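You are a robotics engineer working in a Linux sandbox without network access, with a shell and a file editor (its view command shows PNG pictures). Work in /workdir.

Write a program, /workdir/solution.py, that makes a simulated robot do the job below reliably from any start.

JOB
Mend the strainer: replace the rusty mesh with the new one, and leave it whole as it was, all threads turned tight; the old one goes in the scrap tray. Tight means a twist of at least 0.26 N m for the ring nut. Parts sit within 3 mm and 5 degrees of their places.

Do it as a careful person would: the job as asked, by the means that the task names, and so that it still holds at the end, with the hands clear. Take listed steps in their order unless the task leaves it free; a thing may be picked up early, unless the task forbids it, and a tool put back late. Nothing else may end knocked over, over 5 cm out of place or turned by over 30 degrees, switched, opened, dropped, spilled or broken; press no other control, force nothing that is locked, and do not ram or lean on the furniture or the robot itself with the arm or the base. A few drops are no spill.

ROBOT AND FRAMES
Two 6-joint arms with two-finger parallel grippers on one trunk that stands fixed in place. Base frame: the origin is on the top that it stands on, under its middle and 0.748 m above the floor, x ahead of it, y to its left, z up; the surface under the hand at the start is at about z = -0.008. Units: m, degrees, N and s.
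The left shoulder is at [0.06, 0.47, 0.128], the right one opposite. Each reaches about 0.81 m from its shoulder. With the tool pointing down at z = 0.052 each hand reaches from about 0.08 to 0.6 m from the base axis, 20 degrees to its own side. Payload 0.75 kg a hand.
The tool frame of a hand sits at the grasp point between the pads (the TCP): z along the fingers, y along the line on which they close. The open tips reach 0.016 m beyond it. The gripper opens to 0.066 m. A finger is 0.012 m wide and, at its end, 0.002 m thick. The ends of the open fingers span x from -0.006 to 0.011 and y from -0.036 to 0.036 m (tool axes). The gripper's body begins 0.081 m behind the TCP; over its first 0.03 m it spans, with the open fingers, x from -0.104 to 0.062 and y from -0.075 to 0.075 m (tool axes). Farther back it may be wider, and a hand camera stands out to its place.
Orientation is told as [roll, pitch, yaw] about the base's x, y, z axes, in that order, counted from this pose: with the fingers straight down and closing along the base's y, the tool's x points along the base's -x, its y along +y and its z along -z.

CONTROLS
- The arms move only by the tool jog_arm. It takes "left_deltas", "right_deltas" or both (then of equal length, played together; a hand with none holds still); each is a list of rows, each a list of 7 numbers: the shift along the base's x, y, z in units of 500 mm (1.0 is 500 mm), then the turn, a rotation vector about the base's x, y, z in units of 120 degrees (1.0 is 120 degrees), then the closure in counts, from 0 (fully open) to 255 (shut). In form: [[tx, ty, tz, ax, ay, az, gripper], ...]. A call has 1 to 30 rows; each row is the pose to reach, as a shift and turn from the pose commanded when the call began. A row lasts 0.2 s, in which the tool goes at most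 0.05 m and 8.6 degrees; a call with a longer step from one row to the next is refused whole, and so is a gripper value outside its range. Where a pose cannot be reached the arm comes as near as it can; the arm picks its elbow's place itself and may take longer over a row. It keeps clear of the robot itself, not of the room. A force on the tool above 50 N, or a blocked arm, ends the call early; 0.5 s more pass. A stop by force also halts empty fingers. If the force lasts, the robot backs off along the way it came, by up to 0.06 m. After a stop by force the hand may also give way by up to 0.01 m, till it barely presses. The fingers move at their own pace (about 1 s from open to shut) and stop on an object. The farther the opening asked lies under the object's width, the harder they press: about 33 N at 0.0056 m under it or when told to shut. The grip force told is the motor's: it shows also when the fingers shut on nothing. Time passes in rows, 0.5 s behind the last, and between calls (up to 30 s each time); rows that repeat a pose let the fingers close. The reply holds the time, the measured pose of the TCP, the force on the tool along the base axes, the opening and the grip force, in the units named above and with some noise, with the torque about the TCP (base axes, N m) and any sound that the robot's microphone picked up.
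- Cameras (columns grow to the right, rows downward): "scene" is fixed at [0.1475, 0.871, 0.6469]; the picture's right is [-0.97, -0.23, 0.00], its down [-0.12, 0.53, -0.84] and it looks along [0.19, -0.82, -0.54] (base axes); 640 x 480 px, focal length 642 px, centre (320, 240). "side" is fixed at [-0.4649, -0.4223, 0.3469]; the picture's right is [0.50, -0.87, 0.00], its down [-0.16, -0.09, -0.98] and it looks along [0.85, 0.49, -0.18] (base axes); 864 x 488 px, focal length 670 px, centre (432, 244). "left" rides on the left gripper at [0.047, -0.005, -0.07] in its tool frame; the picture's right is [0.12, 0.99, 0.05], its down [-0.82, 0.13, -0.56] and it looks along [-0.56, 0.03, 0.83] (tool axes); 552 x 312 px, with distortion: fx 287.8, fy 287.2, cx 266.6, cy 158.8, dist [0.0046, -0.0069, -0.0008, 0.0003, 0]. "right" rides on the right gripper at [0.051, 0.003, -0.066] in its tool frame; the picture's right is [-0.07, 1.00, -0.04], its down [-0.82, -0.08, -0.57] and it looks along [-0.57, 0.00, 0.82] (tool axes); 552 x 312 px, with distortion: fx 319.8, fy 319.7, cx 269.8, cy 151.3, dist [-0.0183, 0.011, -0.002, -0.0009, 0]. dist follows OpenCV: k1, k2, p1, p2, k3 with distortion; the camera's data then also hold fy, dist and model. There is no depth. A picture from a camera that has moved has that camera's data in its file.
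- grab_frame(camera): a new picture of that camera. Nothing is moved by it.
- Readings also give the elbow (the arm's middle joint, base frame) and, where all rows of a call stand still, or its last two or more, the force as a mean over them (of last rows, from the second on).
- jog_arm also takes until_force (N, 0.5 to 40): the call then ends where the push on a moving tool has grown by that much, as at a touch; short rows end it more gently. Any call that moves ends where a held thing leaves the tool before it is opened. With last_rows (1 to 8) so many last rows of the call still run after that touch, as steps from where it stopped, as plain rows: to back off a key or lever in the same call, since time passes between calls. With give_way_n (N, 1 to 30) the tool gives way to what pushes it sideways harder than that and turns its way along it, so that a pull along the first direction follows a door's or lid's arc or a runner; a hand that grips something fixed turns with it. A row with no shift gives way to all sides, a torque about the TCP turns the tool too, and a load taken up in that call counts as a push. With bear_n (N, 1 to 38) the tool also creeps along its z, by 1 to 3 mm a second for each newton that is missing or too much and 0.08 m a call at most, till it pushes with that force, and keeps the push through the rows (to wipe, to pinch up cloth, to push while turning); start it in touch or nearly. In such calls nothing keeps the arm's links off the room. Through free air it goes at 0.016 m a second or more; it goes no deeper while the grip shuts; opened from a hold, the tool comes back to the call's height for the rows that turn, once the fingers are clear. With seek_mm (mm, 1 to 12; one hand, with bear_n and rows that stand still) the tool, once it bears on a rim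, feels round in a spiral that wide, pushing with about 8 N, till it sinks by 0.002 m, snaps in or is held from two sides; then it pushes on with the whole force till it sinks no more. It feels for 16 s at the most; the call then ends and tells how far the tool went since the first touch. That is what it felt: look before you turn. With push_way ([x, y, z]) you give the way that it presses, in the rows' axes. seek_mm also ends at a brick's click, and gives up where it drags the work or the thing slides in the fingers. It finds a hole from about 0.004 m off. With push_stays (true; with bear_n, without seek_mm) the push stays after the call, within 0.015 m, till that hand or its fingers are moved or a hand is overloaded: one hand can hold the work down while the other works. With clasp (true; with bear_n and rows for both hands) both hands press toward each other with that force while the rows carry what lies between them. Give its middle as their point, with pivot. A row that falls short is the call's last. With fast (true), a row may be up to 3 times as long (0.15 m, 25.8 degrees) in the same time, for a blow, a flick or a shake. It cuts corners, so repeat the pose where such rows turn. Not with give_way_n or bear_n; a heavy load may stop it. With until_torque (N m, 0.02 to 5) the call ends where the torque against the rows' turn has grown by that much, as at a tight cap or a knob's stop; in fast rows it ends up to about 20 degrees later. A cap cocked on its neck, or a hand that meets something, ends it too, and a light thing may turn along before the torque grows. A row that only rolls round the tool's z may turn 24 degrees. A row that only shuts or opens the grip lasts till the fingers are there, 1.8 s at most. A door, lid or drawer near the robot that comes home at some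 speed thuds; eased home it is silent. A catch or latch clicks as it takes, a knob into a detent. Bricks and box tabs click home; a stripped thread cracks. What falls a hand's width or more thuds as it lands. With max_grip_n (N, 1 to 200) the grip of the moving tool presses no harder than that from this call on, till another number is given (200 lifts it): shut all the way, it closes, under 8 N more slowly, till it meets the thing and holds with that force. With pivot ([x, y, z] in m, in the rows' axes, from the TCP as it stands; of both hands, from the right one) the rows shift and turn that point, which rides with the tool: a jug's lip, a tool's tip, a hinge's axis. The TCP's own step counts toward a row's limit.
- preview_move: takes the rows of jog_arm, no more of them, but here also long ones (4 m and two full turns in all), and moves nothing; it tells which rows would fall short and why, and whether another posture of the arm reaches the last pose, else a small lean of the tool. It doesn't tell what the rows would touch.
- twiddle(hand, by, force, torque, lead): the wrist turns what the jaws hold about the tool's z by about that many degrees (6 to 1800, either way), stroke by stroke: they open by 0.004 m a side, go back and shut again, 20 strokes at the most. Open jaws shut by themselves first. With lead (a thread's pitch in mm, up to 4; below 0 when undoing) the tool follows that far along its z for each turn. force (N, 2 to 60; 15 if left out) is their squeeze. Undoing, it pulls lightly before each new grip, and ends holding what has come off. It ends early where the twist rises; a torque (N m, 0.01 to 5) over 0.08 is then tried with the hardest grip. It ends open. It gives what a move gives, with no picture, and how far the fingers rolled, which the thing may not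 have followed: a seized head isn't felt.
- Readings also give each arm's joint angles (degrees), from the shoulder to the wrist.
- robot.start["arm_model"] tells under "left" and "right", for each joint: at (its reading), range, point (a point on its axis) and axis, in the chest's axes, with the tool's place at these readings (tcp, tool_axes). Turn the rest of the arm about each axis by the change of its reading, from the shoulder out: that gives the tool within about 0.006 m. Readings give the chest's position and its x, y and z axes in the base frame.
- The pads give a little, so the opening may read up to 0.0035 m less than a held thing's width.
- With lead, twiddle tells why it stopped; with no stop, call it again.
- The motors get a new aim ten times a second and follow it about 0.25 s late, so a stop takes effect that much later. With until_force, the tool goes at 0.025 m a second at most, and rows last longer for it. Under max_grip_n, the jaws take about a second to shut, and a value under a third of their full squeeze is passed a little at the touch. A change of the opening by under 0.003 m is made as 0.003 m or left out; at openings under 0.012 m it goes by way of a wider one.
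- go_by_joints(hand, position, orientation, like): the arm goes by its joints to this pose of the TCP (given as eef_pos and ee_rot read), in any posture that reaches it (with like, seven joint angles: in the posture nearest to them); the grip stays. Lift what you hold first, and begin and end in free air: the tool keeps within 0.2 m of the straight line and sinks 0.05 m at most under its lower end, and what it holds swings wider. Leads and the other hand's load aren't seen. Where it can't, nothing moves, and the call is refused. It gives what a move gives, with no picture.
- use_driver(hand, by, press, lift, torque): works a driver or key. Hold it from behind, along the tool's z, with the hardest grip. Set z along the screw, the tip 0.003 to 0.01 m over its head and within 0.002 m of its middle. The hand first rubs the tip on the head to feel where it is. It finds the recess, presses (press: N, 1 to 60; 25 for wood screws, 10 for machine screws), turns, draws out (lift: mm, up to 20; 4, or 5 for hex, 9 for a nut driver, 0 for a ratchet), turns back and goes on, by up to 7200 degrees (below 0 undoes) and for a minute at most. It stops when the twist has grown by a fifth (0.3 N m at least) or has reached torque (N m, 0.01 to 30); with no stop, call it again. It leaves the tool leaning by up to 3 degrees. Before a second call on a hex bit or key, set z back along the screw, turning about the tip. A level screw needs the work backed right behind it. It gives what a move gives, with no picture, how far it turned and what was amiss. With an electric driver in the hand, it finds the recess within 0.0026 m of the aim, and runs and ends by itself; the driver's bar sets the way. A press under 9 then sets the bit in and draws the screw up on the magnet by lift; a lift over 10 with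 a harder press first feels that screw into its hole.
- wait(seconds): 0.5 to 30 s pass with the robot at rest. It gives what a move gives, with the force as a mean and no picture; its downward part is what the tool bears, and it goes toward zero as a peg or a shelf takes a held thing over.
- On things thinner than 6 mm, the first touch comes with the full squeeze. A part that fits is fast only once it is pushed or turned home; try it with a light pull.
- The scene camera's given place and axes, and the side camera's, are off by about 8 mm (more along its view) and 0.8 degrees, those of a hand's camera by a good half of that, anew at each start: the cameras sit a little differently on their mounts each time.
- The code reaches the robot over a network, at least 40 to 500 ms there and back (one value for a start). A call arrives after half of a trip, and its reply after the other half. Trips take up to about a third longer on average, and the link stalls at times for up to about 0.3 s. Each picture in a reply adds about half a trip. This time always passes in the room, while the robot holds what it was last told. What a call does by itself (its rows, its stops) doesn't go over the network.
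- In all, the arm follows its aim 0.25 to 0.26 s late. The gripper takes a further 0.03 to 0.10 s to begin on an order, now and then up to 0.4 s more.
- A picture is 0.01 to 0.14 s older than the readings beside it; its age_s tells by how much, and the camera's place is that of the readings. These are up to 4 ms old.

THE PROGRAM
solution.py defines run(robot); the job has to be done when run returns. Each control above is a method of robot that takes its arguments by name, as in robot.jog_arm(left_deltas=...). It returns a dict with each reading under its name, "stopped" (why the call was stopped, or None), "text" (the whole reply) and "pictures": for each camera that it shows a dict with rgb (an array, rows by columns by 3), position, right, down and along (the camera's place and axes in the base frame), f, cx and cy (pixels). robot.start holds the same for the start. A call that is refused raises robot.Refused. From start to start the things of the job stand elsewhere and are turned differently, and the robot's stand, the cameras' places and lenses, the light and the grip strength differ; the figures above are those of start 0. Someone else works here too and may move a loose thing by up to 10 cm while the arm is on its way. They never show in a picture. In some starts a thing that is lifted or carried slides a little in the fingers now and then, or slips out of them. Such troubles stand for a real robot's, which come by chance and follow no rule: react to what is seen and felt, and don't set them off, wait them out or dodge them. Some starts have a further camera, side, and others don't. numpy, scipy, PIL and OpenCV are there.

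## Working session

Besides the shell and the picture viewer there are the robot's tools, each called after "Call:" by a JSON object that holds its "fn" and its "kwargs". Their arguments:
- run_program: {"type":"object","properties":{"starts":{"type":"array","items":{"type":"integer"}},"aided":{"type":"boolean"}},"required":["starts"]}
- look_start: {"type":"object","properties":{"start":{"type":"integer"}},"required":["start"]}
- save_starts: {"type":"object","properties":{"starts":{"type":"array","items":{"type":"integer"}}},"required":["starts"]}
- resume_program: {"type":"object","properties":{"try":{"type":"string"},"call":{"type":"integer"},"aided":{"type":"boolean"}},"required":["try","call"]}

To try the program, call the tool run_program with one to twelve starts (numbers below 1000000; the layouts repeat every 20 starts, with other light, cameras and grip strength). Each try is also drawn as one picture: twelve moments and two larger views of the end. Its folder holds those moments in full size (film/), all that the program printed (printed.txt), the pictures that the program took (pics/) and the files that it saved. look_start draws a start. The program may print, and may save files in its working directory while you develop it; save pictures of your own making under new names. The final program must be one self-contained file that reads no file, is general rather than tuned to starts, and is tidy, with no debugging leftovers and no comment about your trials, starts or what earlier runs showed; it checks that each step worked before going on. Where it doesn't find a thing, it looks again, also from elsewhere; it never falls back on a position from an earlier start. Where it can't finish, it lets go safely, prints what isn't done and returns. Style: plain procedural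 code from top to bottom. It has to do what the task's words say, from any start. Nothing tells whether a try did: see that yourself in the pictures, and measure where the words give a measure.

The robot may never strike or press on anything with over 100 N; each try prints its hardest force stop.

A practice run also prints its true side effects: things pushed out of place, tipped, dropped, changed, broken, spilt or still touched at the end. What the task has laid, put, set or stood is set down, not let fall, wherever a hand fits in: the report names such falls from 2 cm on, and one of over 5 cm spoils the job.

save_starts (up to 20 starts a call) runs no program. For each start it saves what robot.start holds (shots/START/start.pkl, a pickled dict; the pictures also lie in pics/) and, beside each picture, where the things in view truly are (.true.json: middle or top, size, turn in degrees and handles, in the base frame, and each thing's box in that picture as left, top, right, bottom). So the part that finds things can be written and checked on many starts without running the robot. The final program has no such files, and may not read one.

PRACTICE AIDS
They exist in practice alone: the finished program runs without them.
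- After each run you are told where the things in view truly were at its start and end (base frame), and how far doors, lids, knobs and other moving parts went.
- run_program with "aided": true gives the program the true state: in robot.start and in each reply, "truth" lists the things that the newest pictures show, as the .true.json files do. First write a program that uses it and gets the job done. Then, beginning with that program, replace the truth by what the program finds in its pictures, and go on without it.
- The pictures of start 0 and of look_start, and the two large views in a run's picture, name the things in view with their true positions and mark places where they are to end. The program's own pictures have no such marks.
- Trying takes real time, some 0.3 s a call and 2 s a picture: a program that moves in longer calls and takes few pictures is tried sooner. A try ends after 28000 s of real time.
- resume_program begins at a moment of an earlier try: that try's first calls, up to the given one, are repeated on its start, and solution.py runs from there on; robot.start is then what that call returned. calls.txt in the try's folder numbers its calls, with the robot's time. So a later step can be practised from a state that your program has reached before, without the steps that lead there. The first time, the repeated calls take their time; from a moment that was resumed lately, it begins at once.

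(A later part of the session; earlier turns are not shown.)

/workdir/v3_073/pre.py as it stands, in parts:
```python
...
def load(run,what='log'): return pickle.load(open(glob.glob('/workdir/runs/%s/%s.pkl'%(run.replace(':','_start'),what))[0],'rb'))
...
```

Call:
{"fn": "run_program", "kwargs": {"starts": [501,502,503,504,505,506,507,508,509,510,511,512]}}

```text
start 501: the program ran to its end; ended at 845 s after 679 calls; force stops 0; side effects: none; picture: runs/073_start501/film.png
truly, at the start (base frame, m): new mesh middle [0.253, -0.095, 0.035], turned 156.0 degrees; swirl plug middle [0.211, 0.106, 0.112], turned -94.0 degrees; strainer bowl middle [0.211, 0.106, 0.105], turned -94.0 degrees; ring nut middle [0.211, 0.106, 0.064], turned -94.0 degrees; drain knob middle [0.211, 0.106, 0.149], turned -94.0 degrees; rusty mesh middle [0.211, 0.106, 0.081], turned -94.0 degrees; scrap top [0.361, -0.063, 0.012], turned 101.0 degrees; strainer head middle [0.211, 0.106, 0.038], turned -94.0 degrees; strainer board middle [0.282, 0.099, 0.004], turned -79.0 degrees; strainer leaflet middle [0.529, 0.331, 0.132], turned -85.0 degrees; scrap tray middle [0.361, -0.063, 0.019], turned 101.0 degrees
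truly, at the end (base frame, m): new mesh middle [0.211, 0.114, 0.081], turned -168.0 degrees; swirl plug middle [0.211, 0.114, 0.112], turned -93.0 degrees; strainer bowl middle [0.211, 0.114, 0.105], turned -92.0 degrees; ring nut middle [0.211, 0.114, 0.064], turned -33.0 degrees; drain knob middle [0.211, 0.114, 0.149], turned -92.0 degrees; rusty mesh middle [0.36, -0.045, 0.039], turned 147.0 degrees; scrap top [0.36, -0.062, 0.012], turned 101.0 degrees; strainer head middle [0.211, 0.114, 0.038], turned -92.0 degrees; strainer board middle [0.282, 0.1, 0.004], turned -79.0 degrees; strainer leaflet middle [0.529, 0.331, 0.132], turned -85.0 degrees; scrap tray middle [0.36, -0.062, 0.019], turned 101.0 degrees
The ring nut is tightened with 0.39 N m.

start 502: the program ran to its end; ended at 855 s after 720 calls; force stops 0; side effects: none; picture: runs/073_start502/film.png
truly, at the start (base frame, m): new mesh middle [0.145, 0.042, 0.03], turned 1.0 degrees; swirl plug middle [0.199, -0.047, 0.106], turned -109.0 degrees; strainer bowl middle [0.199, -0.047, 0.1], turned -109.0 degrees; ring nut middle [0.199, -0.047, 0.059], turned -109.0 degrees; drain knob middle [0.199, -0.047, 0.143], turned -109.0 degrees; rusty mesh middle [0.199, -0.047, 0.076], turned -109.0 degrees; scrap top [0.24, -0.184, 0.006], turned 173.0 degrees; scrap tray middle [0.24, -0.184, 0.013], turned 173.0 degrees; strainer head middle [0.199, -0.047, 0.032], turned -109.0 degrees; strainer board middle [0.263, -0.032, -0.002], turned -100.0 degrees; teal t-shirt middle [0.516, -0.253, 0.026], its own corners (two of the hem, then the upper outer ends) [[0.595, -0.262, -0.004], [0.522, -0.258, -0.004], [0.484, -0.148, -0.005], [0.556, -0.338, -0.005]], the middle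 of its top edge [0.437, -0.216, -0.001], 20% lying open; folded teal t-shirt middle [0.43, -0.526, 0.029], turned 81.0 degrees; folded teal t-shirt middle [0.43, -0.52, 0.008], turned 79.0 degrees; strainer leaflet middle [0.582, 0.11, 0.127], turned -103.0 degrees
truly, at the end (base frame, m): new mesh middle [0.194, -0.053, 0.076], turned -125.0 degrees; swirl plug middle [0.194, -0.053, 0.107], turned -108.0 degrees; strainer bowl middle [0.194, -0.053, 0.1], turned -93.0 degrees; ring nut middle [0.194, -0.053, 0.059], turned -56.0 degrees; drain knob middle [0.194, -0.053, 0.143], turned -85.0 degrees; rusty mesh middle [0.253, -0.184, 0.034], turned 81.0 degrees; scrap top [0.239, -0.186, 0.006], turned 173.0 degrees; scrap tray middle [0.239, -0.186, 0.013], turned 173.0 degrees; strainer head middle [0.194, -0.053, 0.032], turned -107.0 degrees; folded teal t-shirt middle [0.43, -0.526, 0.029], turned 81.0 degrees; folded teal t-shirt middle [0.43, -0.52, 0.008], turned 79.0 degrees; teal t-shirt middle [0.516, -0.253, 0.026], its own corners (two of the hem, then the upper outer ends) [[0.595, -0.262, -0.004], [0.522, -0.258, -0.004], [0.484, -0.148, -0.005], [0.556, -0.338, -0.005]], the middle of its top edge [0.437, -0.216, -0.001], 20% lying open; strainer board middle [0.263, -0.033, -0.002], turned -100.0 degrees; linen tray middle [0.431, -0.523, 0.0], turned 80.0 degrees
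The ring nut is tightened with 0.57 N m.

start 503: the program ran to its end; ended at 825 s after 657 calls; force stops 0; side effects: none; picture: runs/073_start503/film.png
truly, at the start (base frame, m): new mesh middle [0.17, 0.067, 0.029], turned 51.0 degrees; swirl plug middle [0.259, 0.061, 0.105], turned -91.0 degrees; strainer bowl middle [0.259, 0.061, 0.099], turned -91.0 degrees; ring nut middle [0.259, 0.061, 0.057], turned -91.0 degrees; drain knob middle [0.259, 0.061, 0.142], turned -91.0 degrees; rusty mesh middle [0.259, 0.061, 0.075], turned -91.0 degrees; scrap top [0.374, -0.094, 0.005], turned -16.0 degrees; strainer head middle [0.259, 0.061, 0.031], turned -91.0 degrees; scrap tray middle [0.374, -0.094, 0.012], turned -16.0 degrees; strainer board middle [0.316, 0.061, -0.003], turned -85.0 degrees; strainer leaflet middle [0.59, 0.322, 0.126], turned -78.0 degrees; teal t-shirt middle [0.617, -0.088, 0.025], its own corners (two of the hem, then the upper outer ends) [[0.696, -0.076, -0.006], [0.625, -0.091, -0.006], [0.56, 0.006, -0.006], [0.679, -0.16, -0.006]], the middle of its top edge [0.532, -0.072, -0.002], 20% lying open
truly, at the end (base frame, m): new mesh middle [0.261, 0.067, 0.075], turned 106.0 degrees; swirl plug middle [0.261, 0.066, 0.105], turned -88.0 degrees; strainer bowl middle [0.261, 0.067, 0.099], turned -79.0 degrees; ring nut middle [0.261, 0.067, 0.057], turned -24.0 degrees; drain knob middle [0.261, 0.067, 0.142], turned -79.0 degrees; rusty mesh middle [0.374, -0.088, 0.033], turned 134.0 degrees; scrap top [0.374, -0.093, 0.005], turned -16.0 degrees; strainer head middle [0.261, 0.067, 0.031], turned -88.0 degrees; scrap tray middle [0.374, -0.093, 0.012], turned -16.0 degrees; strainer board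 middle [0.316, 0.062, -0.003], turned -85.0 degrees; strainer leaflet middle [0.59, 0.322, 0.126], turned -78.0 degrees
The ring nut is tightened with 0.53 N m.

start 504: the program ran to its end; ended at 900 s after 740 calls; force stops 0; side effects: none; picture: runs/073_start504/film.png
truly, at the start (base frame, m): new mesh middle [0.171, -0.18, 0.028], turned -144.0 degrees; swirl plug middle [0.239, 0.008, 0.104], turned -105.0 degrees; strainer bowl middle [0.239, 0.008, 0.098], turned -105.0 degrees; ring nut middle [0.239, 0.008, 0.057], turned -105.0 degrees; drain knob middle [0.239, 0.008, 0.141], turned -105.0 degrees; rusty mesh middle [0.239, 0.008, 0.074], turned -105.0 degrees; scrap top [0.287, -0.153, 0.004], turned 2.0 degrees; strainer head middle [0.239, 0.008, 0.03], turned -105.0 degrees; strainer board middle [0.302, 0.015, -0.004], turned -96.0 degrees; scrap tray middle [0.287, -0.153, 0.011], turned 2.0 degrees; teal t-shirt middle [0.568, -0.19, 0.024], its own corners (two of the hem, then the upper outer ends) [[0.647, -0.194, -0.006], [0.575, -0.194, -0.007], [0.53, -0.087, -0.007], [0.614, -0.272, -0.007]], the middle of its top edge [0.487, -0.158, -0.003], 20% lying open; strainer leaflet middle [0.616, 0.18, 0.125], turned -93.0 degrees
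truly, at the end (base frame, m): new mesh middle [0.246, 0.046, 0.074], turned 158.0 degrees; swirl plug middle [0.246, 0.045, 0.104], turned -119.0 degrees; strainer bowl middle [0.246, 0.045, 0.098], turned -104.0 degrees; ring nut middle [0.246, 0.045, 0.057], turned -73.0 degrees; drain knob middle [0.246, 0.045, 0.141], turned -104.0 degrees; rusty mesh middle [0.284, -0.146, 0.032], turned 142.0 degrees; scrap top [0.287, -0.152, 0.004], turned 2.0 degrees; scrap tray middle [0.287, -0.152, 0.011], turned 2.0 degrees; strainer head middle [0.246, 0.045, 0.03], turned -108.0 degrees; folded teal t-shirt middle [0.501, -0.468, 0.027], turned 85.0 degrees; folded teal t-shirt middle [0.5, -0.462, 0.006], turned 83.0 degrees; linen tray middle [0.501, -0.465, -0.002], turned 84.0 degrees; strainer board middle [0.302, 0.015, -0.004], turned -96.0 degrees; teal t-shirt middle [0.568, -0.19, 0.024], its own corners (two of the hem, then the upper outer ends) [[0.647, -0.194, -0.006], [0.575, -0.194, -0.007], [0.53, -0.087, -0.007], [0.614, -0.272, -0.007]], the middle of its top edge [0.487, -0.158, -0.003], 20% lying open
Trouble: the left arm was stopped: stopped in row 5 (left hand): the held thing left the tool; the commanded pose is now the measured one.
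The ring nut is tightened with 0.49 N m.

start 505: the program ran to its end; ended at 912 s after 750 calls; force stops 0; side effects: none; picture: runs/073_start505/film.png
truly, at the start (base frame, m): new mesh middle [0.122, -0.185, 0.028], turned 155.0 degrees; swirl plug middle [0.2, 0.042, 0.105], turned -102.0 degrees; strainer bowl middle [0.2, 0.042, 0.098], turned -102.0 degrees; ring nut middle [0.2, 0.042, 0.057], turned -102.0 degrees; drain knob middle [0.2, 0.042, 0.142], turned -102.0 degrees; rusty mesh middle [0.2, 0.042, 0.074], turned -102.0 degrees; scrap top [0.28, -0.145, 0.005], turned 17.0 degrees; strainer head middle [0.2, 0.042, 0.031], turned -102.0 degrees; scrap tray middle [0.28, -0.145, 0.012], turned 17.0 degrees; strainer board middle [0.263, 0.028, -0.003], turned -102.0 degrees; teal t-shirt middle [0.506, -0.204, 0.025], its own corners (two of the hem, then the upper outer ends) [[0.585, -0.217, -0.006], [0.512, -0.209, -0.006], [0.479, -0.097, -0.006], [0.543, -0.291, -0.006]], the middle of its top edge [0.429, -0.164, -0.002], 20% lying open; strainer leaflet middle [0.584, 0.165, 0.125], turned -106.0 degrees; folded teal t-shirt middle [0.41, -0.473, 0.028], turned 78.0 degrees; folded teal t-shirt middle [0.409, -0.468, 0.007], turned 77.0 degrees; linen tray middle [0.41, -0.47, -0.001], turned 78.0 degrees
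truly, at the end (base frame, m): new mesh middle [0.194, 0.056, 0.074], turned 59.0 degrees; swirl plug middle [0.194, 0.055, 0.105], turned -106.0 degrees; strainer bowl middle [0.194, 0.055, 0.098], turned -91.0 degrees; ring nut middle [0.194, 0.055, 0.057], turned -53.0 degrees; drain knob middle [0.194, 0.055, 0.142], turned -91.0 degrees; rusty mesh middle [0.276, -0.133, 0.032], turned 151.0 degrees; scrap top [0.279, -0.143, 0.005], turned 17.0 degrees; scrap tray middle [0.279, -0.143, 0.012], turned 17.0 degrees; folded teal t-shirt middle [0.41, -0.473, 0.028], turned 78.0 degrees; folded teal t-shirt middle [0.409, -0.468, 0.007], turned 77.0 degrees; linen tray middle [0.41, -0.47, -0.001], turned 78.0 degrees; strainer head middle [0.194, 0.055, 0.031], turned -105.0 degrees; teal t-shirt middle [0.506, -0.204, 0.025], its own corners (two of the hem, then the upper outer ends) [[0.585, -0.217, -0.006], [0.512, -0.209, -0.006], [0.479, -0.097, -0.006], [0.543, -0.291, -0.006]], the middle of its top edge [0.429, -0.164, -0.002], 20% lying open; strainer board middle [0.263, 0.029, -0.003], turned -102.0 degrees; strainer leaflet middle [0.584, 0.165, 0.125], turned -106.0 degrees
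The ring nut is tightened with 0.37 N m.

start 506: the program ran to its end; ended at 880 s after 743 calls; force stops 0; side effects: none; picture: runs/073_start506/film.png
truly, at the start (base frame, m): new mesh middle [0.178, -0.024, 0.031], turned -104.0 degrees; swirl plug middle [0.236, 0.073, 0.107], turned -76.0 degrees; strainer bowl middle [0.236, 0.073, 0.101], turned -76.0 degrees; ring nut middle [0.236, 0.073, 0.06], turned -76.0 degrees; drain knob middle [0.236, 0.073, 0.145], turned -76.0 degrees; rusty mesh middle [0.236, 0.073, 0.077], turned -76.0 degrees; scrap top [0.267, -0.151, 0.007], turned 50.0 degrees; scrap tray middle [0.267, -0.151, 0.014], turned 50.0 degrees; strainer head middle [0.236, 0.073, 0.033], turned -76.0 degrees; strainer board middle [0.292, 0.062, -0.001], turned -90.0 degrees; strainer leaflet middle [0.592, 0.289, 0.128], turned -93.0 degrees; teal t-shirt middle [0.58, -0.11, 0.027], its own corners (two of the hem, then the upper outer ends) [[0.659, -0.105, -0.003], [0.587, -0.114, -0.003], [0.53, -0.012, -0.004], [0.636, -0.186, -0.004]], the middle of its top edge [0.496, -0.088, 0.0], 20% lying open
truly, at the end (base frame, m): new mesh middle [0.231, 0.08, 0.077], turned -114.0 degrees; swirl plug middle [0.23, 0.08, 0.107], turned -81.0 degrees; strainer bowl middle [0.23, 0.08, 0.101], turned -82.0 degrees; ring nut middle [0.23, 0.08, 0.06], turned -26.0 degrees; drain knob middle [0.23, 0.08, 0.145], turned -82.0 degrees; rusty mesh middle [0.268, -0.147, 0.035], turned 152.0 degrees; scrap top [0.267, -0.15, 0.007], turned 50.0 degrees; scrap tray middle [0.267, -0.15, 0.014], turned 50.0 degrees; strainer head middle [0.23, 0.08, 0.033], turned -81.0 degrees; strainer board middle [0.292,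 0.063, -0.001], turned -90.0 degrees; folded teal t-shirt middle [0.546, -0.394, 0.03], turned 91.0 degrees; folded teal t-shirt middle [0.544, -0.389, 0.009], turned 90.0 degrees; strainer leaflet middle [0.592, 0.289, 0.128], turned -93.0 degrees; linen tray middle [0.546, -0.391, 0.001], turned 90.0 degrees
The ring nut is tightened with 0.61 N m.

start 507: the program ran to its end; ended at 910 s after 696 calls; force stops 0; side effects: none; picture: runs/073_start507/film.png
truly, at the start (base frame, m): new mesh middle [0.131, -0.065, 0.033], turned -40.0 degrees; swirl plug middle [0.205, 0.088, 0.11], turned -102.0 degrees; strainer bowl middle [0.205, 0.088, 0.103], turned -102.0 degrees; ring nut middle [0.205, 0.088, 0.062], turned -102.0 degrees; drain knob middle [0.205, 0.088, 0.147], turned -102.0 degrees; rusty mesh middle [0.205, 0.088, 0.079], turned -102.0 degrees; scrap top [0.311, -0.107, 0.01], turned 92.0 degrees; scrap tray middle [0.311, -0.107, 0.017], turned 92.0 degrees; strainer head middle [0.205, 0.088, 0.036], turned -102.0 degrees; strainer board middle [0.259, 0.076, 0.002], turned -91.0 degrees; teal t-shirt middle [0.544, -0.102, 0.03], its own corners (two of the hem, then the upper outer ends) [[0.623, -0.098, -0.001], [0.551, -0.105, -0.001], [0.496, -0.003, -0.001], [0.598, -0.179, -0.001]], the middle of its top edge [0.46, -0.078, 0.003], 20% lying open; strainer leaflet middle [0.534, 0.332, 0.13], turned -91.0 degrees
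truly, at the end (base frame, m): new mesh middle [0.194, 0.095, 0.079], turned -78.0 degrees; swirl plug middle [0.194, 0.095, 0.11], turned -107.0 degrees; strainer bowl middle [0.194, 0.095, 0.103], turned -112.0 degrees; ring nut middle [0.194, 0.094, 0.062], turned -76.0 degrees; drain knob middle [0.194, 0.095, 0.147], turned -112.0 degrees; rusty mesh middle [0.306, -0.101, 0.037], turned 151.0 degrees; scrap top [0.309, -0.103, 0.01], turned 92.0 degrees; strainer head middle [0.194, 0.094, 0.036], turned -108.0 degrees; scrap tray middle [0.309, -0.103, 0.017], turned 92.0 degrees; strainer board middle [0.257, 0.079, 0.002], turned -91.0 degrees; strainer leaflet middle [0.534, 0.332, 0.13], turned -91.0 degrees; folded teal t-shirt middle [0.504, -0.385, 0.033], turned 90.0 degrees; folded teal t-shirt middle [0.503, -0.38, 0.012], turned 89.0 degrees; linen tray middle [0.504, -0.382, 0.004], turned 89.0 degrees
The ring nut is tightened with 0.72 N m.

start 508: the program ran to its end; ended at 1508 s after 1161 calls; force stops 0; side effects: none; picture: runs/073_start508/film.png
truly, at the start (base frame, m): new mesh middle [0.106, -0.172, 0.03], turned 66.0 degrees; swirl plug middle [0.171, -0.037, 0.107], turned -83.0 degrees; strainer bowl middle [0.171, -0.037, 0.1], turned -83.0 degrees; ring nut middle [0.171, -0.037, 0.059], turned -83.0 degrees; drain knob middle [0.171, -0.037, 0.144], turned -83.0 degrees; rusty mesh middle [0.171, -0.037, 0.076], turned -83.0 degrees; scrap top [0.24, -0.212, 0.007], turned -80.0 degrees; folded teal t-shirt middle [0.536, -0.446, 0.03], turned 97.0 degrees; folded teal t-shirt middle [0.534, -0.441, 0.009], turned 96.0 degrees; linen tray middle [0.536, -0.443, 0.001], turned 96.0 degrees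; strainer leaflet middle [0.511, 0.221, 0.127], turned -88.0 degrees; scrap tray middle [0.24, -0.212, 0.014], turned -80.0 degrees; teal t-shirt middle [0.541, -0.16, 0.027], its own corners (two of the hem, then the upper outer ends) [[0.619, -0.147, -0.004], [0.548, -0.163, -0.004], [0.481, -0.068, -0.004], [0.604, -0.231, -0.004]], the middle of its top edge [0.455, -0.147, 0.0], 20% lying open
truly, at the end (base frame, m): new mesh middle [0.174, -0.048, 0.076], turned -14.0 degrees; swirl plug middle [0.174, -0.049, 0.107], turned -54.0 degrees; strainer bowl middle [0.174, -0.049, 0.1], turned -83.0 degrees; ring nut middle [0.174, -0.049, 0.059], turned -47.0 degrees; drain knob middle [0.174, -0.049, 0.144], turned -82.0 degrees; rusty mesh middle [0.239, -0.21, 0.034], turned -165.0 degrees; scrap top [0.24, -0.214, 0.007], turned -80.0 degrees; scrap tray middle [0.24, -0.214, 0.014], turned -80.0 degrees; strainer leaflet middle [0.511, 0.221, 0.127], turned -88.0 degrees; strainer head middle [0.174, -0.049, 0.033], turned -88.0 degrees; strainer board middle [0.236, -0.021, -0.001], turned -83.0 degrees; folded teal t-shirt middle [0.536, -0.446, 0.03], turned 97.0 degrees; folded teal t-shirt middle [0.534, -0.441, 0.009], turned 96.0 degrees; linen tray middle [0.536, -0.443, 0.001], turned 96.0 degrees; teal t-shirt middle [0.541, -0.16, 0.027], its own corners (two of the hem, then the upper outer ends) [[0.619, -0.147, -0.004], [0.548, -0.163, -0.004], [0.481, -0.068, -0.004], [0.604, -0.231, -0.004]], the middle of its top edge [0.455, -0.147, 0.0], 20% lying open
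Trouble: the right arm was stopped: stopped in row 7 (right hand): the held thing left the tool; the commanded pose is now the measured one.
Trouble: the right arm was stopped: stopped in row 7 (right hand): the held thing left the tool; the commanded pose is now the measured one.
Trouble: the plug is not where it was.
The ring nut is tightened with 0.57 N m.

start 509: the program ran to its end; ended at 1253 s after 1018 calls; force stops 0; side effects: none; picture: runs/073_start509/film.png
truly, at the start (base frame, m): new mesh middle [0.051, -0.106, 0.01], turned 79.0 degrees; swirl plug middle [0.21, 0.035, 0.11], turned -97.0 degrees; strainer bowl middle [0.21, 0.035, 0.103], turned -97.0 degrees; ring nut middle [0.21, 0.035, 0.062], turned -97.0 degrees; drain knob middle [0.21, 0.035, 0.147], turned -97.0 degrees; rusty mesh middle [0.21, 0.035, 0.079], turned -97.0 degrees; scrap top [0.235, -0.152, 0.01], turned 161.0 degrees; strainer head middle [0.21, 0.035, 0.036], turned -97.0 degrees; scrap tray middle [0.235, -0.152, 0.017], turned 161.0 degrees; strainer board middle [0.265, 0.021, 0.002], turned -103.0 degrees; teal t-shirt middle [0.505, -0.214, 0.03], its own corners (two of the hem, then the upper outer ends) [[0.583, -0.227, -0.001], [0.511, -0.219, -0.001], [0.479, -0.107, -0.001], [0.541, -0.301, -0.001]], the middle of its top edge [0.428, -0.172, 0.003], 20% lying open; strainer leaflet middle [0.582, 0.117, 0.13], turned -99.0 degrees; folded teal t-shirt middle [0.405, -0.482, 0.033], turned 78.0 degrees; folded teal t-shirt middle [0.405, -0.476, 0.012], turned 76.0 degrees
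truly, at the end (base frame, m): new mesh middle [0.205, 0.044, 0.079], turned -29.0 degrees; swirl plug middle [0.205, 0.044, 0.11], turned -101.0 degrees; strainer bowl middle [0.205, 0.044, 0.103], turned -103.0 degrees; ring nut middle [0.205, 0.044, 0.062], turned -67.0 degrees; drain knob middle [0.205, 0.044, 0.147], turned -103.0 degrees; rusty mesh middle [0.232, -0.143, 0.037], turned 151.0 degrees; scrap top [0.235, -0.151, 0.01], turned 161.0 degrees; scrap tray middle [0.235, -0.151, 0.017], turned 161.0 degrees; folded teal t-shirt middle [0.405, -0.482, 0.033], turned 78.0 degrees; folded teal t-shirt middle [0.405, -0.476, 0.012], turned 76.0 degrees; linen tray middle [0.405, -0.479, 0.004], turned 77.0 degrees; strainer head middle [0.205, 0.044, 0.036], turned -100.0 degrees; teal t-shirt middle [0.505, -0.214, 0.03], its own corners (two of the hem, then the upper outer ends) [[0.583, -0.227, -0.001], [0.511, -0.219, -0.001], [0.479, -0.107, -0.001], [0.541, -0.301, -0.001]], the middle of its top edge [0.428, -0.172, 0.003], 20% lying open; strainer board middle [0.265, 0.022, 0.002], turned -103.0 degrees
The ring nut is tightened with 0.47 N m.

start 510: the program ran to its end; ended at 836 s after 639 calls; force stops 0; side effects: none; picture: runs/073_start510/film.png
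truly, at the start (base frame, m): new mesh middle [0.241, -0.088, 0.026], turned 146.0 degrees; swirl plug middle [0.22, 0.069, 0.102], turned -92.0 degrees; strainer bowl middle [0.22, 0.069, 0.096], turned -92.0 degrees; ring nut middle [0.22, 0.069, 0.054], turned -92.0 degrees; drain knob middle [0.22, 0.069, 0.139], turned -92.0 degrees; rusty mesh middle [0.22, 0.069, 0.072], turned -92.0 degrees; scrap top [0.351, -0.09, 0.002], turned -129.0 degrees; scrap tray middle [0.351, -0.09, 0.009], turned -129.0 degrees; strainer head middle [0.22, 0.069, 0.028], turned -92.0 degrees; strainer board middle [0.274, 0.079, -0.006], turned -82.0 degrees; strainer leaflet middle [0.512, 0.371, 0.123], turned -78.0 degrees; teal t-shirt middle [0.583, -0.054, 0.022], its own corners (two of the hem, then the upper outer ends) [[0.661, -0.038, -0.009], [0.59, -0.056, -0.009], [0.52, 0.037, -0.009], [0.648, -0.122, -0.009]], the middle of its top edge [0.496, -0.043, -0.005], 20% lying open; folded teal t-shirt middle [0.586, -0.34, 0.025], turned 99.0 degrees; folded teal t-shirt middle [0.584, -0.335, 0.004], turned 97.0 degrees; linen tray middle [0.585, -0.337, -0.004], turned 98.0 degrees
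truly, at the end (base frame, m): new mesh middle [0.218, 0.08, 0.072], turned -149.0 degrees; swirl plug middle [0.217, 0.079, 0.102], turned -103.0 degrees; strainer bowl middle [0.217, 0.079, 0.096], turned -93.0 degrees; ring nut middle [0.217, 0.079, 0.054], turned -36.0 degrees; drain knob middle [0.217, 0.079, 0.139], turned -93.0 degrees; rusty mesh middle [0.354, -0.083, 0.03], turned 148.0 degrees; scrap top [0.35, -0.089, 0.002], turned -129.0 degrees; strainer head middle [0.217, 0.079, 0.028], turned -93.0 degrees; strainer leaflet middle [0.512, 0.371, 0.123], turned -78.0 degrees; strainer board middle [0.274, 0.08, -0.006], turned -82.0 degrees; scrap tray middle [0.35, -0.089, 0.009], turned -129.0 degrees; folded teal t-shirt middle [0.586, -0.34, 0.025], turned 99.0 degrees; folded teal t-shirt middle [0.584, -0.335, 0.004], turned 97.0 degrees
The ring nut is tightened with 0.48 N m.

start 511: the program ran to its end; ended at 949 s after 745 calls; force stops 0; side effects: none; picture: runs/073_start511/film.png
truly, at the start (base frame, m): new mesh middle [0.111, -0.169, 0.03], turned 177.0 degrees; swirl plug middle [0.207, -0.016, 0.106], turned -88.0 degrees; strainer bowl middle [0.207, -0.016, 0.1], turned -88.0 degrees; ring nut middle [0.207, -0.016, 0.058], turned -88.0 degrees; drain knob middle [0.207, -0.016, 0.143], turned -88.0 degrees; rusty mesh middle [0.207, -0.016, 0.076], turned -88.0 degrees; scrap top [0.28, -0.202, 0.006], turned 89.0 degrees; strainer head middle [0.207, -0.016, 0.032], turned -88.0 degrees; strainer board middle [0.258, -0.019, -0.002], turned -101.0 degrees; scrap tray middle [0.28, -0.202, 0.013], turned 89.0 degrees; teal t-shirt middle [0.506, -0.245, 0.026], its own corners (two of the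 hem, then the upper outer ends) [[0.585, -0.256, -0.005], [0.512, -0.25, -0.005], [0.477, -0.139, -0.005], [0.545, -0.331, -0.005]], the middle of its top edge [0.428, -0.207, -0.001], 20% lying open; strainer leaflet middle [0.591, 0.085, 0.127], turned -102.0 degrees; folded teal t-shirt middle [0.416, -0.517, 0.029], turned 80.0 degrees; folded teal t-shirt middle [0.415, -0.511, 0.008], turned 78.0 degrees; linen tray middle [0.416, -0.514, 0.0], turned 79.0 degrees
truly, at the end (base frame, m): new mesh middle [0.208, -0.037, 0.076], turned 99.0 degrees; swirl plug middle [0.207, -0.038, 0.106], turned -87.0 degrees; strainer bowl middle [0.208, -0.038, 0.1], turned -87.0 degrees; ring nut middle [0.208, -0.038, 0.058], turned -49.0 degrees; drain knob middle [0.208, -0.038, 0.143], turned -87.0 degrees; rusty mesh middle [0.278, -0.208, 0.034], turned 141.0 degrees; scrap top [0.28, -0.204, 0.006], turned 89.0 degrees; scrap tray middle [0.28, -0.204, 0.013], turned 89.0 degrees; folded teal t-shirt middle [0.416, -0.517, 0.029], turned 80.0 degrees; folded teal t-shirt middle [0.415, -0.511, 0.008], turned 78.0 degrees; strainer head middle [0.208, -0.038, 0.032], turned -88.0 degrees; linen tray middle [0.416, -0.514, 0.0], turned 79.0 degrees; teal t-shirt middle [0.506, -0.245, 0.026], its own corners (two of the hem, then the upper outer ends) [[0.585, -0.256, -0.005], [0.512, -0.25, -0.005], [0.477, -0.139, -0.005], [0.545, -0.331, -0.005]], the middle of its top edge [0.428, -0.207, -0.001], 20% lying open; strainer board middle [0.258, -0.021, -0.002], turned -101.0 degrees
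The ring nut is tightened with 0.68 N m.

start 512: the program ran to its end; ended at 1051 s after 732 calls; force stops 0; side effects: none; picture: runs/073_start512/film.png
truly, at the start (base frame, m): new mesh middle [-0.006, -0.089, 0.009], turned -98.0 degrees; swirl plug middle [0.158, 0.03, 0.109], turned -101.0 degrees; strainer bowl middle [0.158, 0.03, 0.103], turned -101.0 degrees; ring nut middle [0.158, 0.03, 0.062], turned -101.0 degrees; drain knob middle [0.158, 0.03, 0.146], turned -101.0 degrees; rusty mesh middle [0.158, 0.03, 0.079], turned -101.0 degrees; scrap top [0.233, -0.163, 0.009], turned 79.0 degrees; scrap tray middle [0.233, -0.163, 0.016], turned 79.0 degrees; strainer head middle [0.158, 0.03, 0.035], turned -101.0 degrees; strainer board middle [0.222, 0.017, 0.001], turned -101.0 degrees; teal t-shirt middle [0.471, -0.208, 0.029], its own corners (two of the hem, then the upper outer ends) [[0.549, -0.218, -0.001], [0.477, -0.213, -0.002], [0.441, -0.102, -0.002], [0.51, -0.294, -0.002]], the middle of its top edge [0.392, -0.17, 0.002], 20% lying open; strainer leaflet middle [0.553, 0.122, 0.13], turned -101.0 degrees; folded teal t-shirt middle [0.381, -0.48, 0.032], turned 80.0 degrees; folded teal t-shirt middle [0.381, -0.474, 0.011], turned 78.0 degrees; linen tray middle [0.381, -0.477, 0.003], turned 79.0 degrees
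truly, at the end (base frame, m): new mesh middle [0.152, 0.042, 0.079], turned 165.0 degrees; swirl plug middle [0.152, 0.042, 0.109], turned -106.0 degrees; strainer bowl middle [0.152, 0.043, 0.103], turned -105.0 degrees; ring nut middle [0.151, 0.042, 0.062], turned -49.0 degrees; drain knob middle [0.152, 0.043, 0.146], turned -105.0 degrees; rusty mesh middle [0.232, -0.155, 0.037], turned 155.0 degrees; scrap top [0.233, -0.162, 0.009], turned 79.0 degrees; scrap tray middle [0.233, -0.162, 0.016], turned 79.0 degrees; folded teal t-shirt middle [0.381, -0.48, 0.032], turned 80.0 degrees; folded teal t-shirt middle [0.381, -0.474, 0.011], turned 78.0 degrees; linen tray middle [0.381, -0.477, 0.003], turned 79.0 degrees; teal t-shirt middle [0.471, -0.208, 0.029], its own corners (two of the hem, then the upper outer ends) [[0.549, -0.218, -0.001], [0.477, -0.213, -0.002], [0.441, -0.102, -0.002], [0.51, -0.294, -0.002]], the middle of its top edge [0.392, -0.17, 0.002], 20% lying open; strainer head middle [0.151, 0.042, 0.035], turned -107.0 degrees; strainer board middle [0.222, 0.018, 0.001], turned -101.0 degrees; strainer leaflet middle [0.553, 0.122, 0.13], turned -101.0 degrees
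The ring nut is tightened with 0.47 N m.
```

View /workdir/runs/073_start504/film.png

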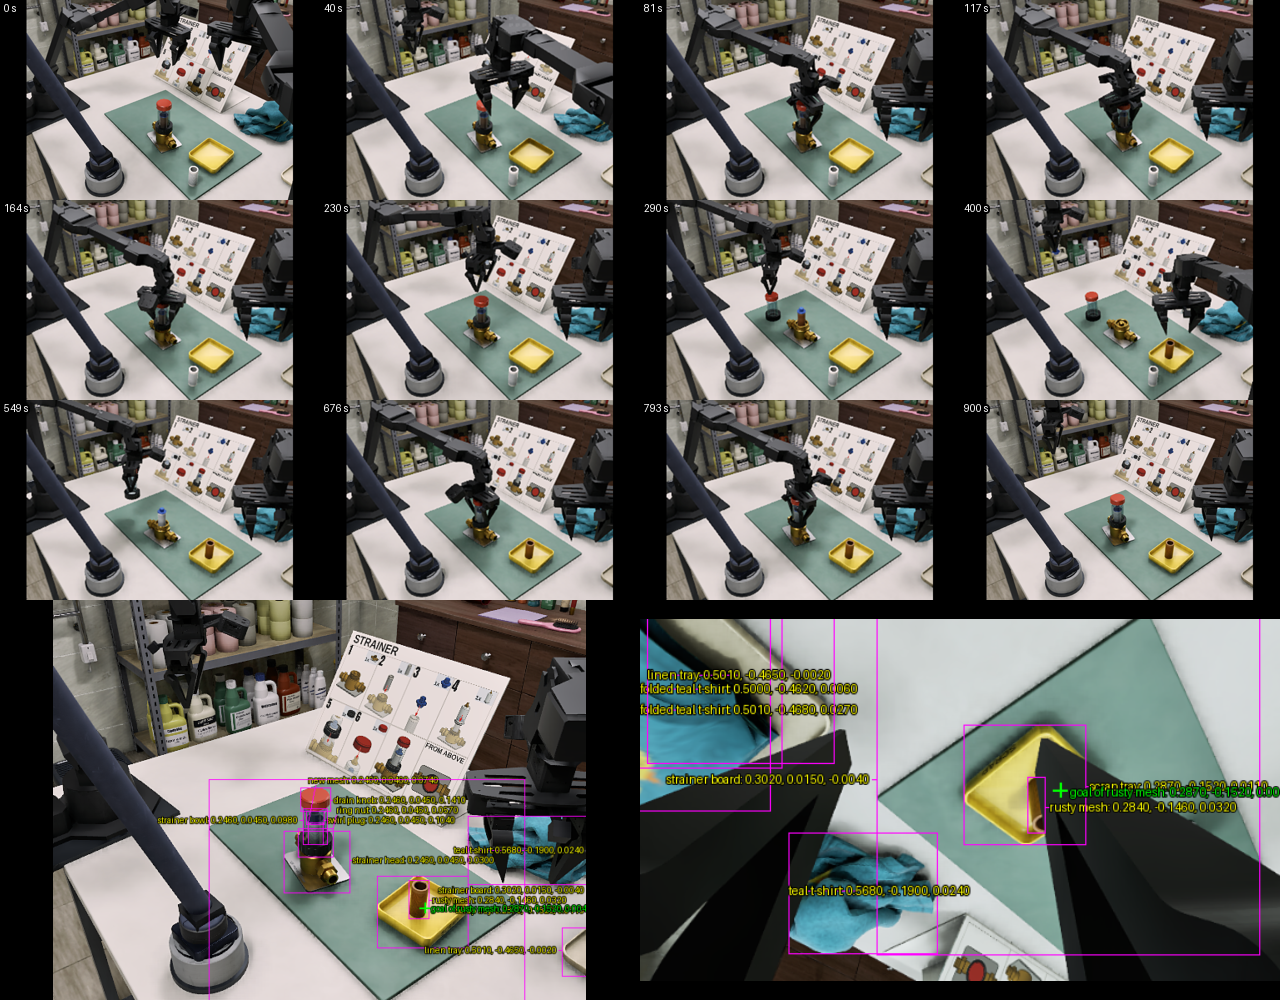

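View /workdir/runs/073_start508/film.png

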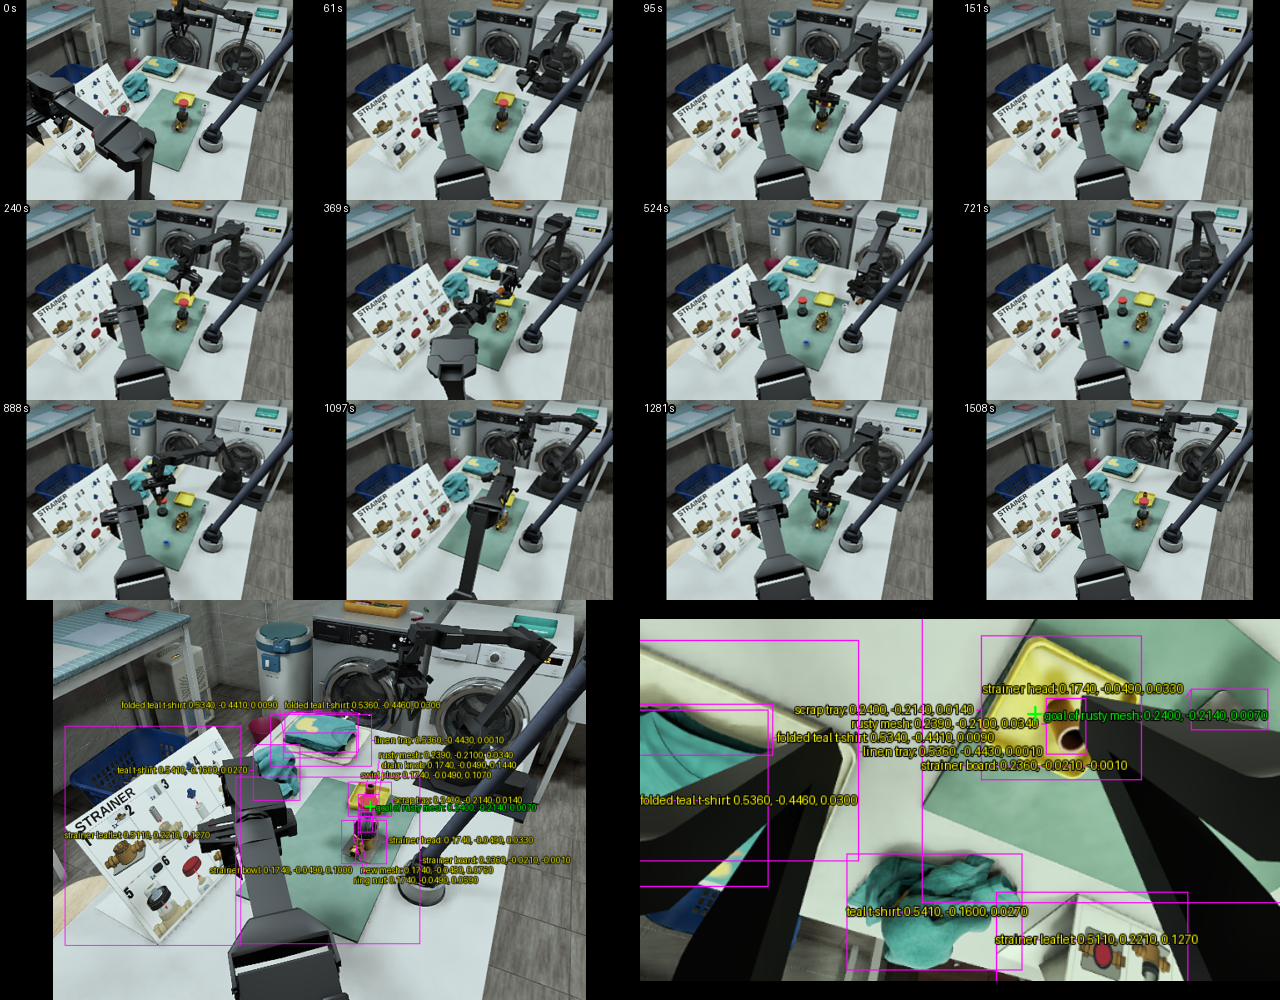

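```bash
cd /workdir; ls runs/073_start504 runs/073_start504/film; ls runs/073_start504/pics | wc -l; head -20 runs/073_start504/calls.txt; grep -n -i "stop\|left the" runs/073_start504/calls.txt runs/073_start508/calls.txt | head -40
```

```text
runs/073_start504:
calls.txt
film
film.png
pics
printed.txt
solution.py

runs/073_start504/film:
00_0s.png
01_40s.png
02_81s.png
03_117s.png
04_164s.png
05_230s.png
06_290s.png
07_400s.png
08_549s.png
09_676s.png
10_793s.png
11_900s.png
284
1 3.2 s jog_arm
2 6.6 s jog_arm
3 6.6 s grab_frame
4 9.9 s jog_arm
5 10.0 s grab_frame
6 12.9 s jog_arm
7 13.0 s grab_frame
8 16.6 s jog_arm
9 19.6 s jog_arm
10 19.7 s grab_frame
11 22.6 s jog_arm
12 22.6 s grab_frame
13 25.4 s jog_arm
14 25.5 s grab_frame
15 28.3 s jog_arm
16 28.3 s grab_frame
17 29.4 s jog_arm
18 31.4 s jog_arm
19 31.4 s grab_frame
20 40.1 s jog_arm
```

```bash
cd /workdir && cat see.py | head -40; ls runs/073_start504/pics | grep png | tr '\n' ' ' | head -c 3500; echo; cat runs/073_start504/pics/$(ls runs/073_start504/pics | grep json | sed -n 20p)
```

```text
"""see.py RUN:START i,j,a-b [scale] [cols] [raw]"""
exec(open('/workdir/v3/pre.py').read())
L=load(sys.argv[1]); idx=[]
for x in sys.argv[2].split(','):
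    if '-' in x[1:]: a,b=x.split('-'); idx+=range(int(a),min(int(b)+1,len(L)))
    else: idx.append(int(x)%len(L))
s=float(sys.argv[3]) if len(sys.argv)>3 else 1; cols=int(sys.argv[4]) if len(sys.argv)>4 else 3
if os.path.exists('/tmp/m.png'): os.remove('/tmp/m.png')
mont([label(shown(L[i],s,len(sys.argv)<6),'%d %s %s'%(i,L[i]['hand'][0],L[i]['tag'][-50:])) for i in idx],min(cols,len(idx)))
000_left.png 000_right.png 000_scene.png 000_side.png 004_left.png 006_left.png 009_left.png 013_right.png 015_right.png 018_right.png 020_right.png 024_right.png 027_right.png 030_right.png 032_right.png 037_left.png 041_left.png 043_left.png 046_left.png 049_left.png 060_left.png 062_left.png 071_left.png 074_left.png 101_left.png 105_left.png 128_left.png 132_left.png 149_left.png 154_left.png 173_left.png 175_left.png 193_left.png 195_left.png 197_left.png 199_left.png 203_left.png 207_left.png 209_left.png 216_left.png 220_left.png 222_left.png 226_left.png 246_left.png 249_left.png 251_left.png 255_left.png 263_left.png 265_left.png 269_right.png 276_left.png 277_right.png 279_right.png 282_right.png 290_right.png 293_right.png 295_right.png 301_left.png 302_right.png 304_right.png 306_right.png 310_right.png 323_right.png 325_right.png 329_right.png 331_right.png 334_right.png 336_right.png 340_right.png 342_right.png 344_right.png 345_right.png 349_right.png 352_right.png 354_right.png 358_right.png 378_right.png 380_left.png 382_left.png 384_left.png 386_left.png 391_left.png 416_left.png 418_left.png 422_left.png 424_left.png 427_left.png 447_left.png 450_left.png 453_left.png 455_left.png 462_left.png 464_left.png 467_left.png 472_left.png 474_left.png 475_left.png 479_left.png 483_left.png 486_left.png 493_left.png 495_left.png 497_left.png 518_left.png 529_left.png 532_left.png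 536_left.png 538_left.png 540_left.png 543_left.png 551_left.png 554_left.png 557_left.png 577_left.png 582_left.png 600_left.png 603_left.png 620_left.png 622_left.png 637_left.png 640_left.png 642_left.png 652_left.png 656_left.png 658_left.png 662_left.png 665_left.png 674_left.png 677_left.png 682_left.png 701_left.png 704_left.png 713_left.png 717_left.png 724_left.png 728_left.png 732_left.png 737_left.png 745_left.png 748_left.png 751_left.png 793_left.png 
{"position": [0.1923, 0.0189, 0.16], "right": [0.0919, 0.9951, -0.0354], "down": [0.8374, -0.0579, 0.5435], "along": [0.5388, -0.0795, -0.8387], "f": 259.6, "cx": 281.8, "cy": 154.1, "fy": 260.9, "dist": [0.0053, -0.0013, -0.0014, 0.0021, 0], "model": "radial", "age_s": 0.027}
```

```bash
cd /workdir && cat > pm.py <<'E'
import sys,glob,cv2,numpy as np,json
d=sys.argv[1]; a,b=map(int,sys.argv[2].split('-')); s=float(sys.argv[3]); cols=int(sys.argv[4]); step=int(sys.argv[5]) if len(sys.argv)>5 else 1
ims=[]
for f in sorted(glob.glob('runs/%s/pics/*.png'%d),key=lambda f:int(f.split('/')[-1].split('_')[0])):
    n=int(f.split('/')[-1].split('_')[0])
    if a<=n<=b:
        im=cv2.resize(cv2.imread(f),(int(552*s),int(312*s)),interpolation=cv2.INTER_AREA); j=json.load(open(f[:-4]+'.json'))
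        cv2.putText(im,f.split('/')[-1][:-4]+' %.0f %.0f %.0f'%tuple(1000*np.array(j['position'])),(3,14),0,0.45,(0,255,255),1); ims.append(im)
ims=ims[::step]
while len(ims)%cols: ims.append(ims[0]*0)
cv2.imwrite('/tmp/m.png',np.vstack([np.hstack(ims[i:i+cols]) for i in range(0,len(ims),cols)]))
E
python3 pm.py 073_start504 37-255 0.5 5; sed -n 165,235p runs/073_start504/calls.txt | tr '\n' ';'
```

```text
165 232.6 s grab_frame;166 234.3 s jog_arm;167 234.3 s grab_frame;168 235.8 s jog_arm;169 235.8 s grab_frame;170 237.7 s jog_arm;171 238.7 s jog_arm;172 242.1 s jog_arm;173 242.1 s grab_frame;174 246.9 s jog_arm;175 248.1 s jog_arm;176 248.1 s grab_frame;177 249.7 s jog_arm;178 249.8 s grab_frame;179 251.4 s jog_arm;180 254.2 s jog_arm;181 255.2 s jog_arm;182 256.2 s jog_arm;183 257.1 s jog_arm;184 258.1 s jog_arm;185 258.2 s grab_frame;186 260.2 s jog_arm;187 261.9 s jog_arm;188 262.0 s grab_frame;189 266.0 s jog_arm;190 266.0 s grab_frame;191 267.7 s jog_arm;192 270.1 s jog_arm;193 272.9 s jog_arm;194 273.0 s grab_frame;195 274.9 s jog_arm;196 275.9 s jog_arm;197 276.8 s jog_arm;198 277.8 s jog_arm;199 278.8 s jog_arm;200 279.8 s jog_arm;201 280.7 s jog_arm;202 281.7 s jog_arm;203 282.6 s jog_arm;204 283.6 s jog_arm;205 284.6 s jog_arm;206 285.6 s jog_arm;207 286.9 s jog_arm;208 289.7 s jog_arm;209 290.7 s jog_arm;210 291.9 s jog_arm;211 293.8 s jog_arm;212 293.9 s grab_frame;213 297.5 s jog_arm;214 298.7 s jog_arm;215 298.7 s grab_frame;216 299.9 s jog_arm;217 299.9 s grab_frame;218 301.5 s jog_arm;219 302.9 s jog_arm;220 303.8 s jog_arm;221 303.9 s grab_frame;222 305.4 s jog_arm;223 306.4 s jog_arm;224 307.4 s jog_arm;225 308.4 s jog_arm;226 309.5 s jog_arm;227 311.3 s jog_arm;228 311.4 s grab_frame;229 313.2 s jog_arm;230 313.2 s grab_frame;231 315.0 s jog_arm;232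 318.2 s jog_arm;233 321.4 s jog_arm;234 321.4 s grab_frame;235 323.0 s jog_arm;
```

View /tmp/m.png

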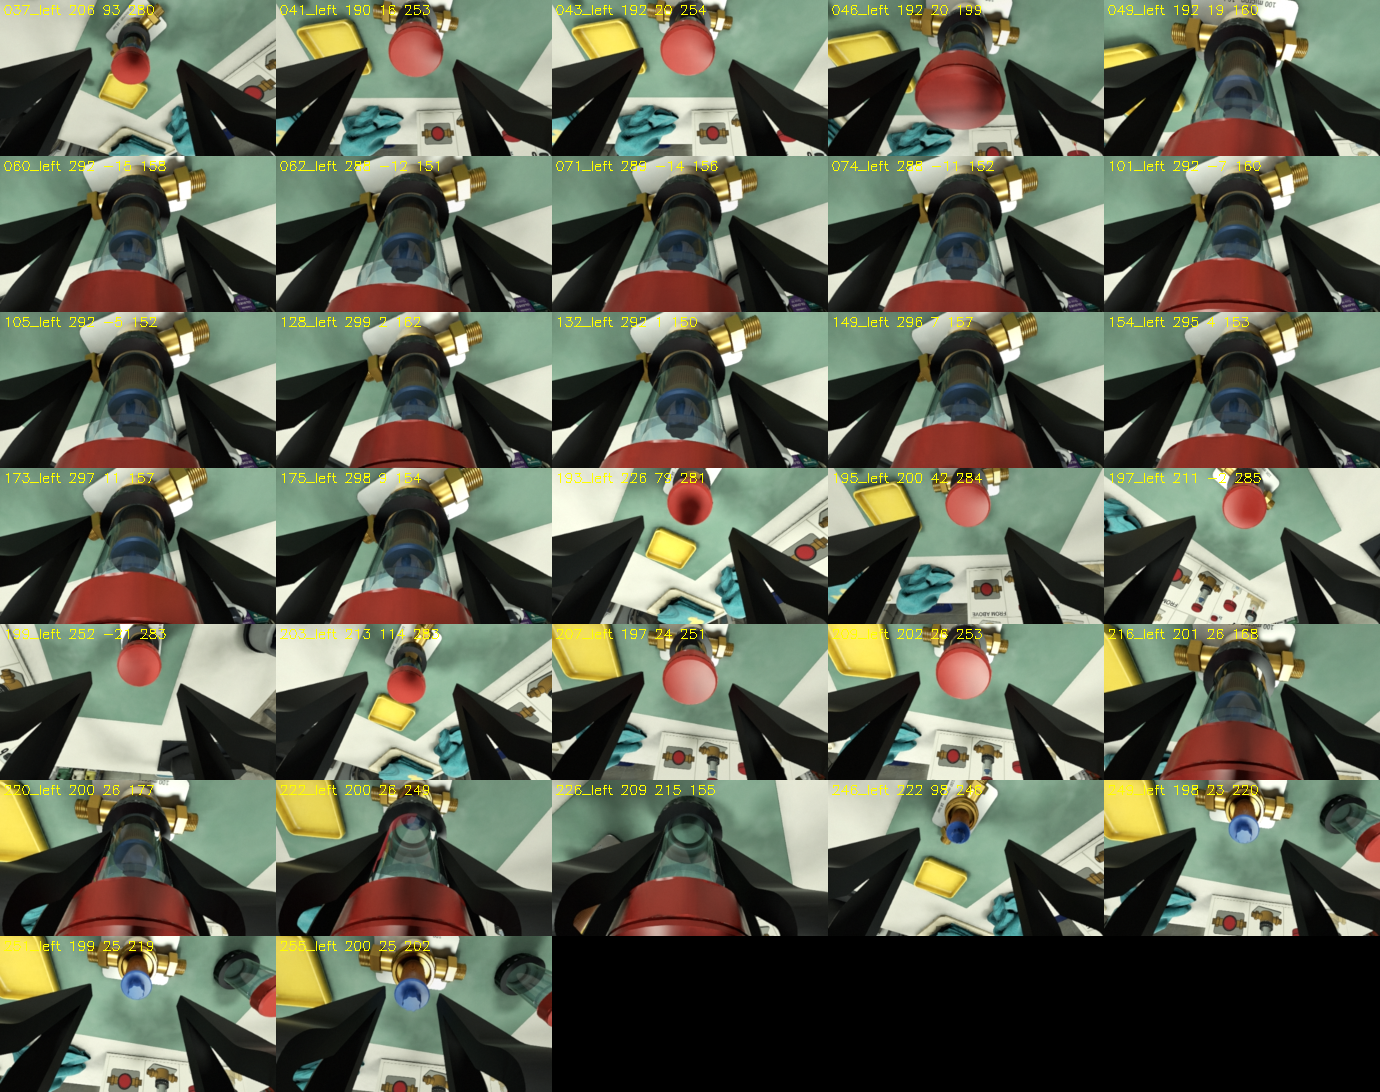

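```bash
cd /workdir && python3 pm.py 073_start504 378-800 0.42 6
```

```text
(no output)
```

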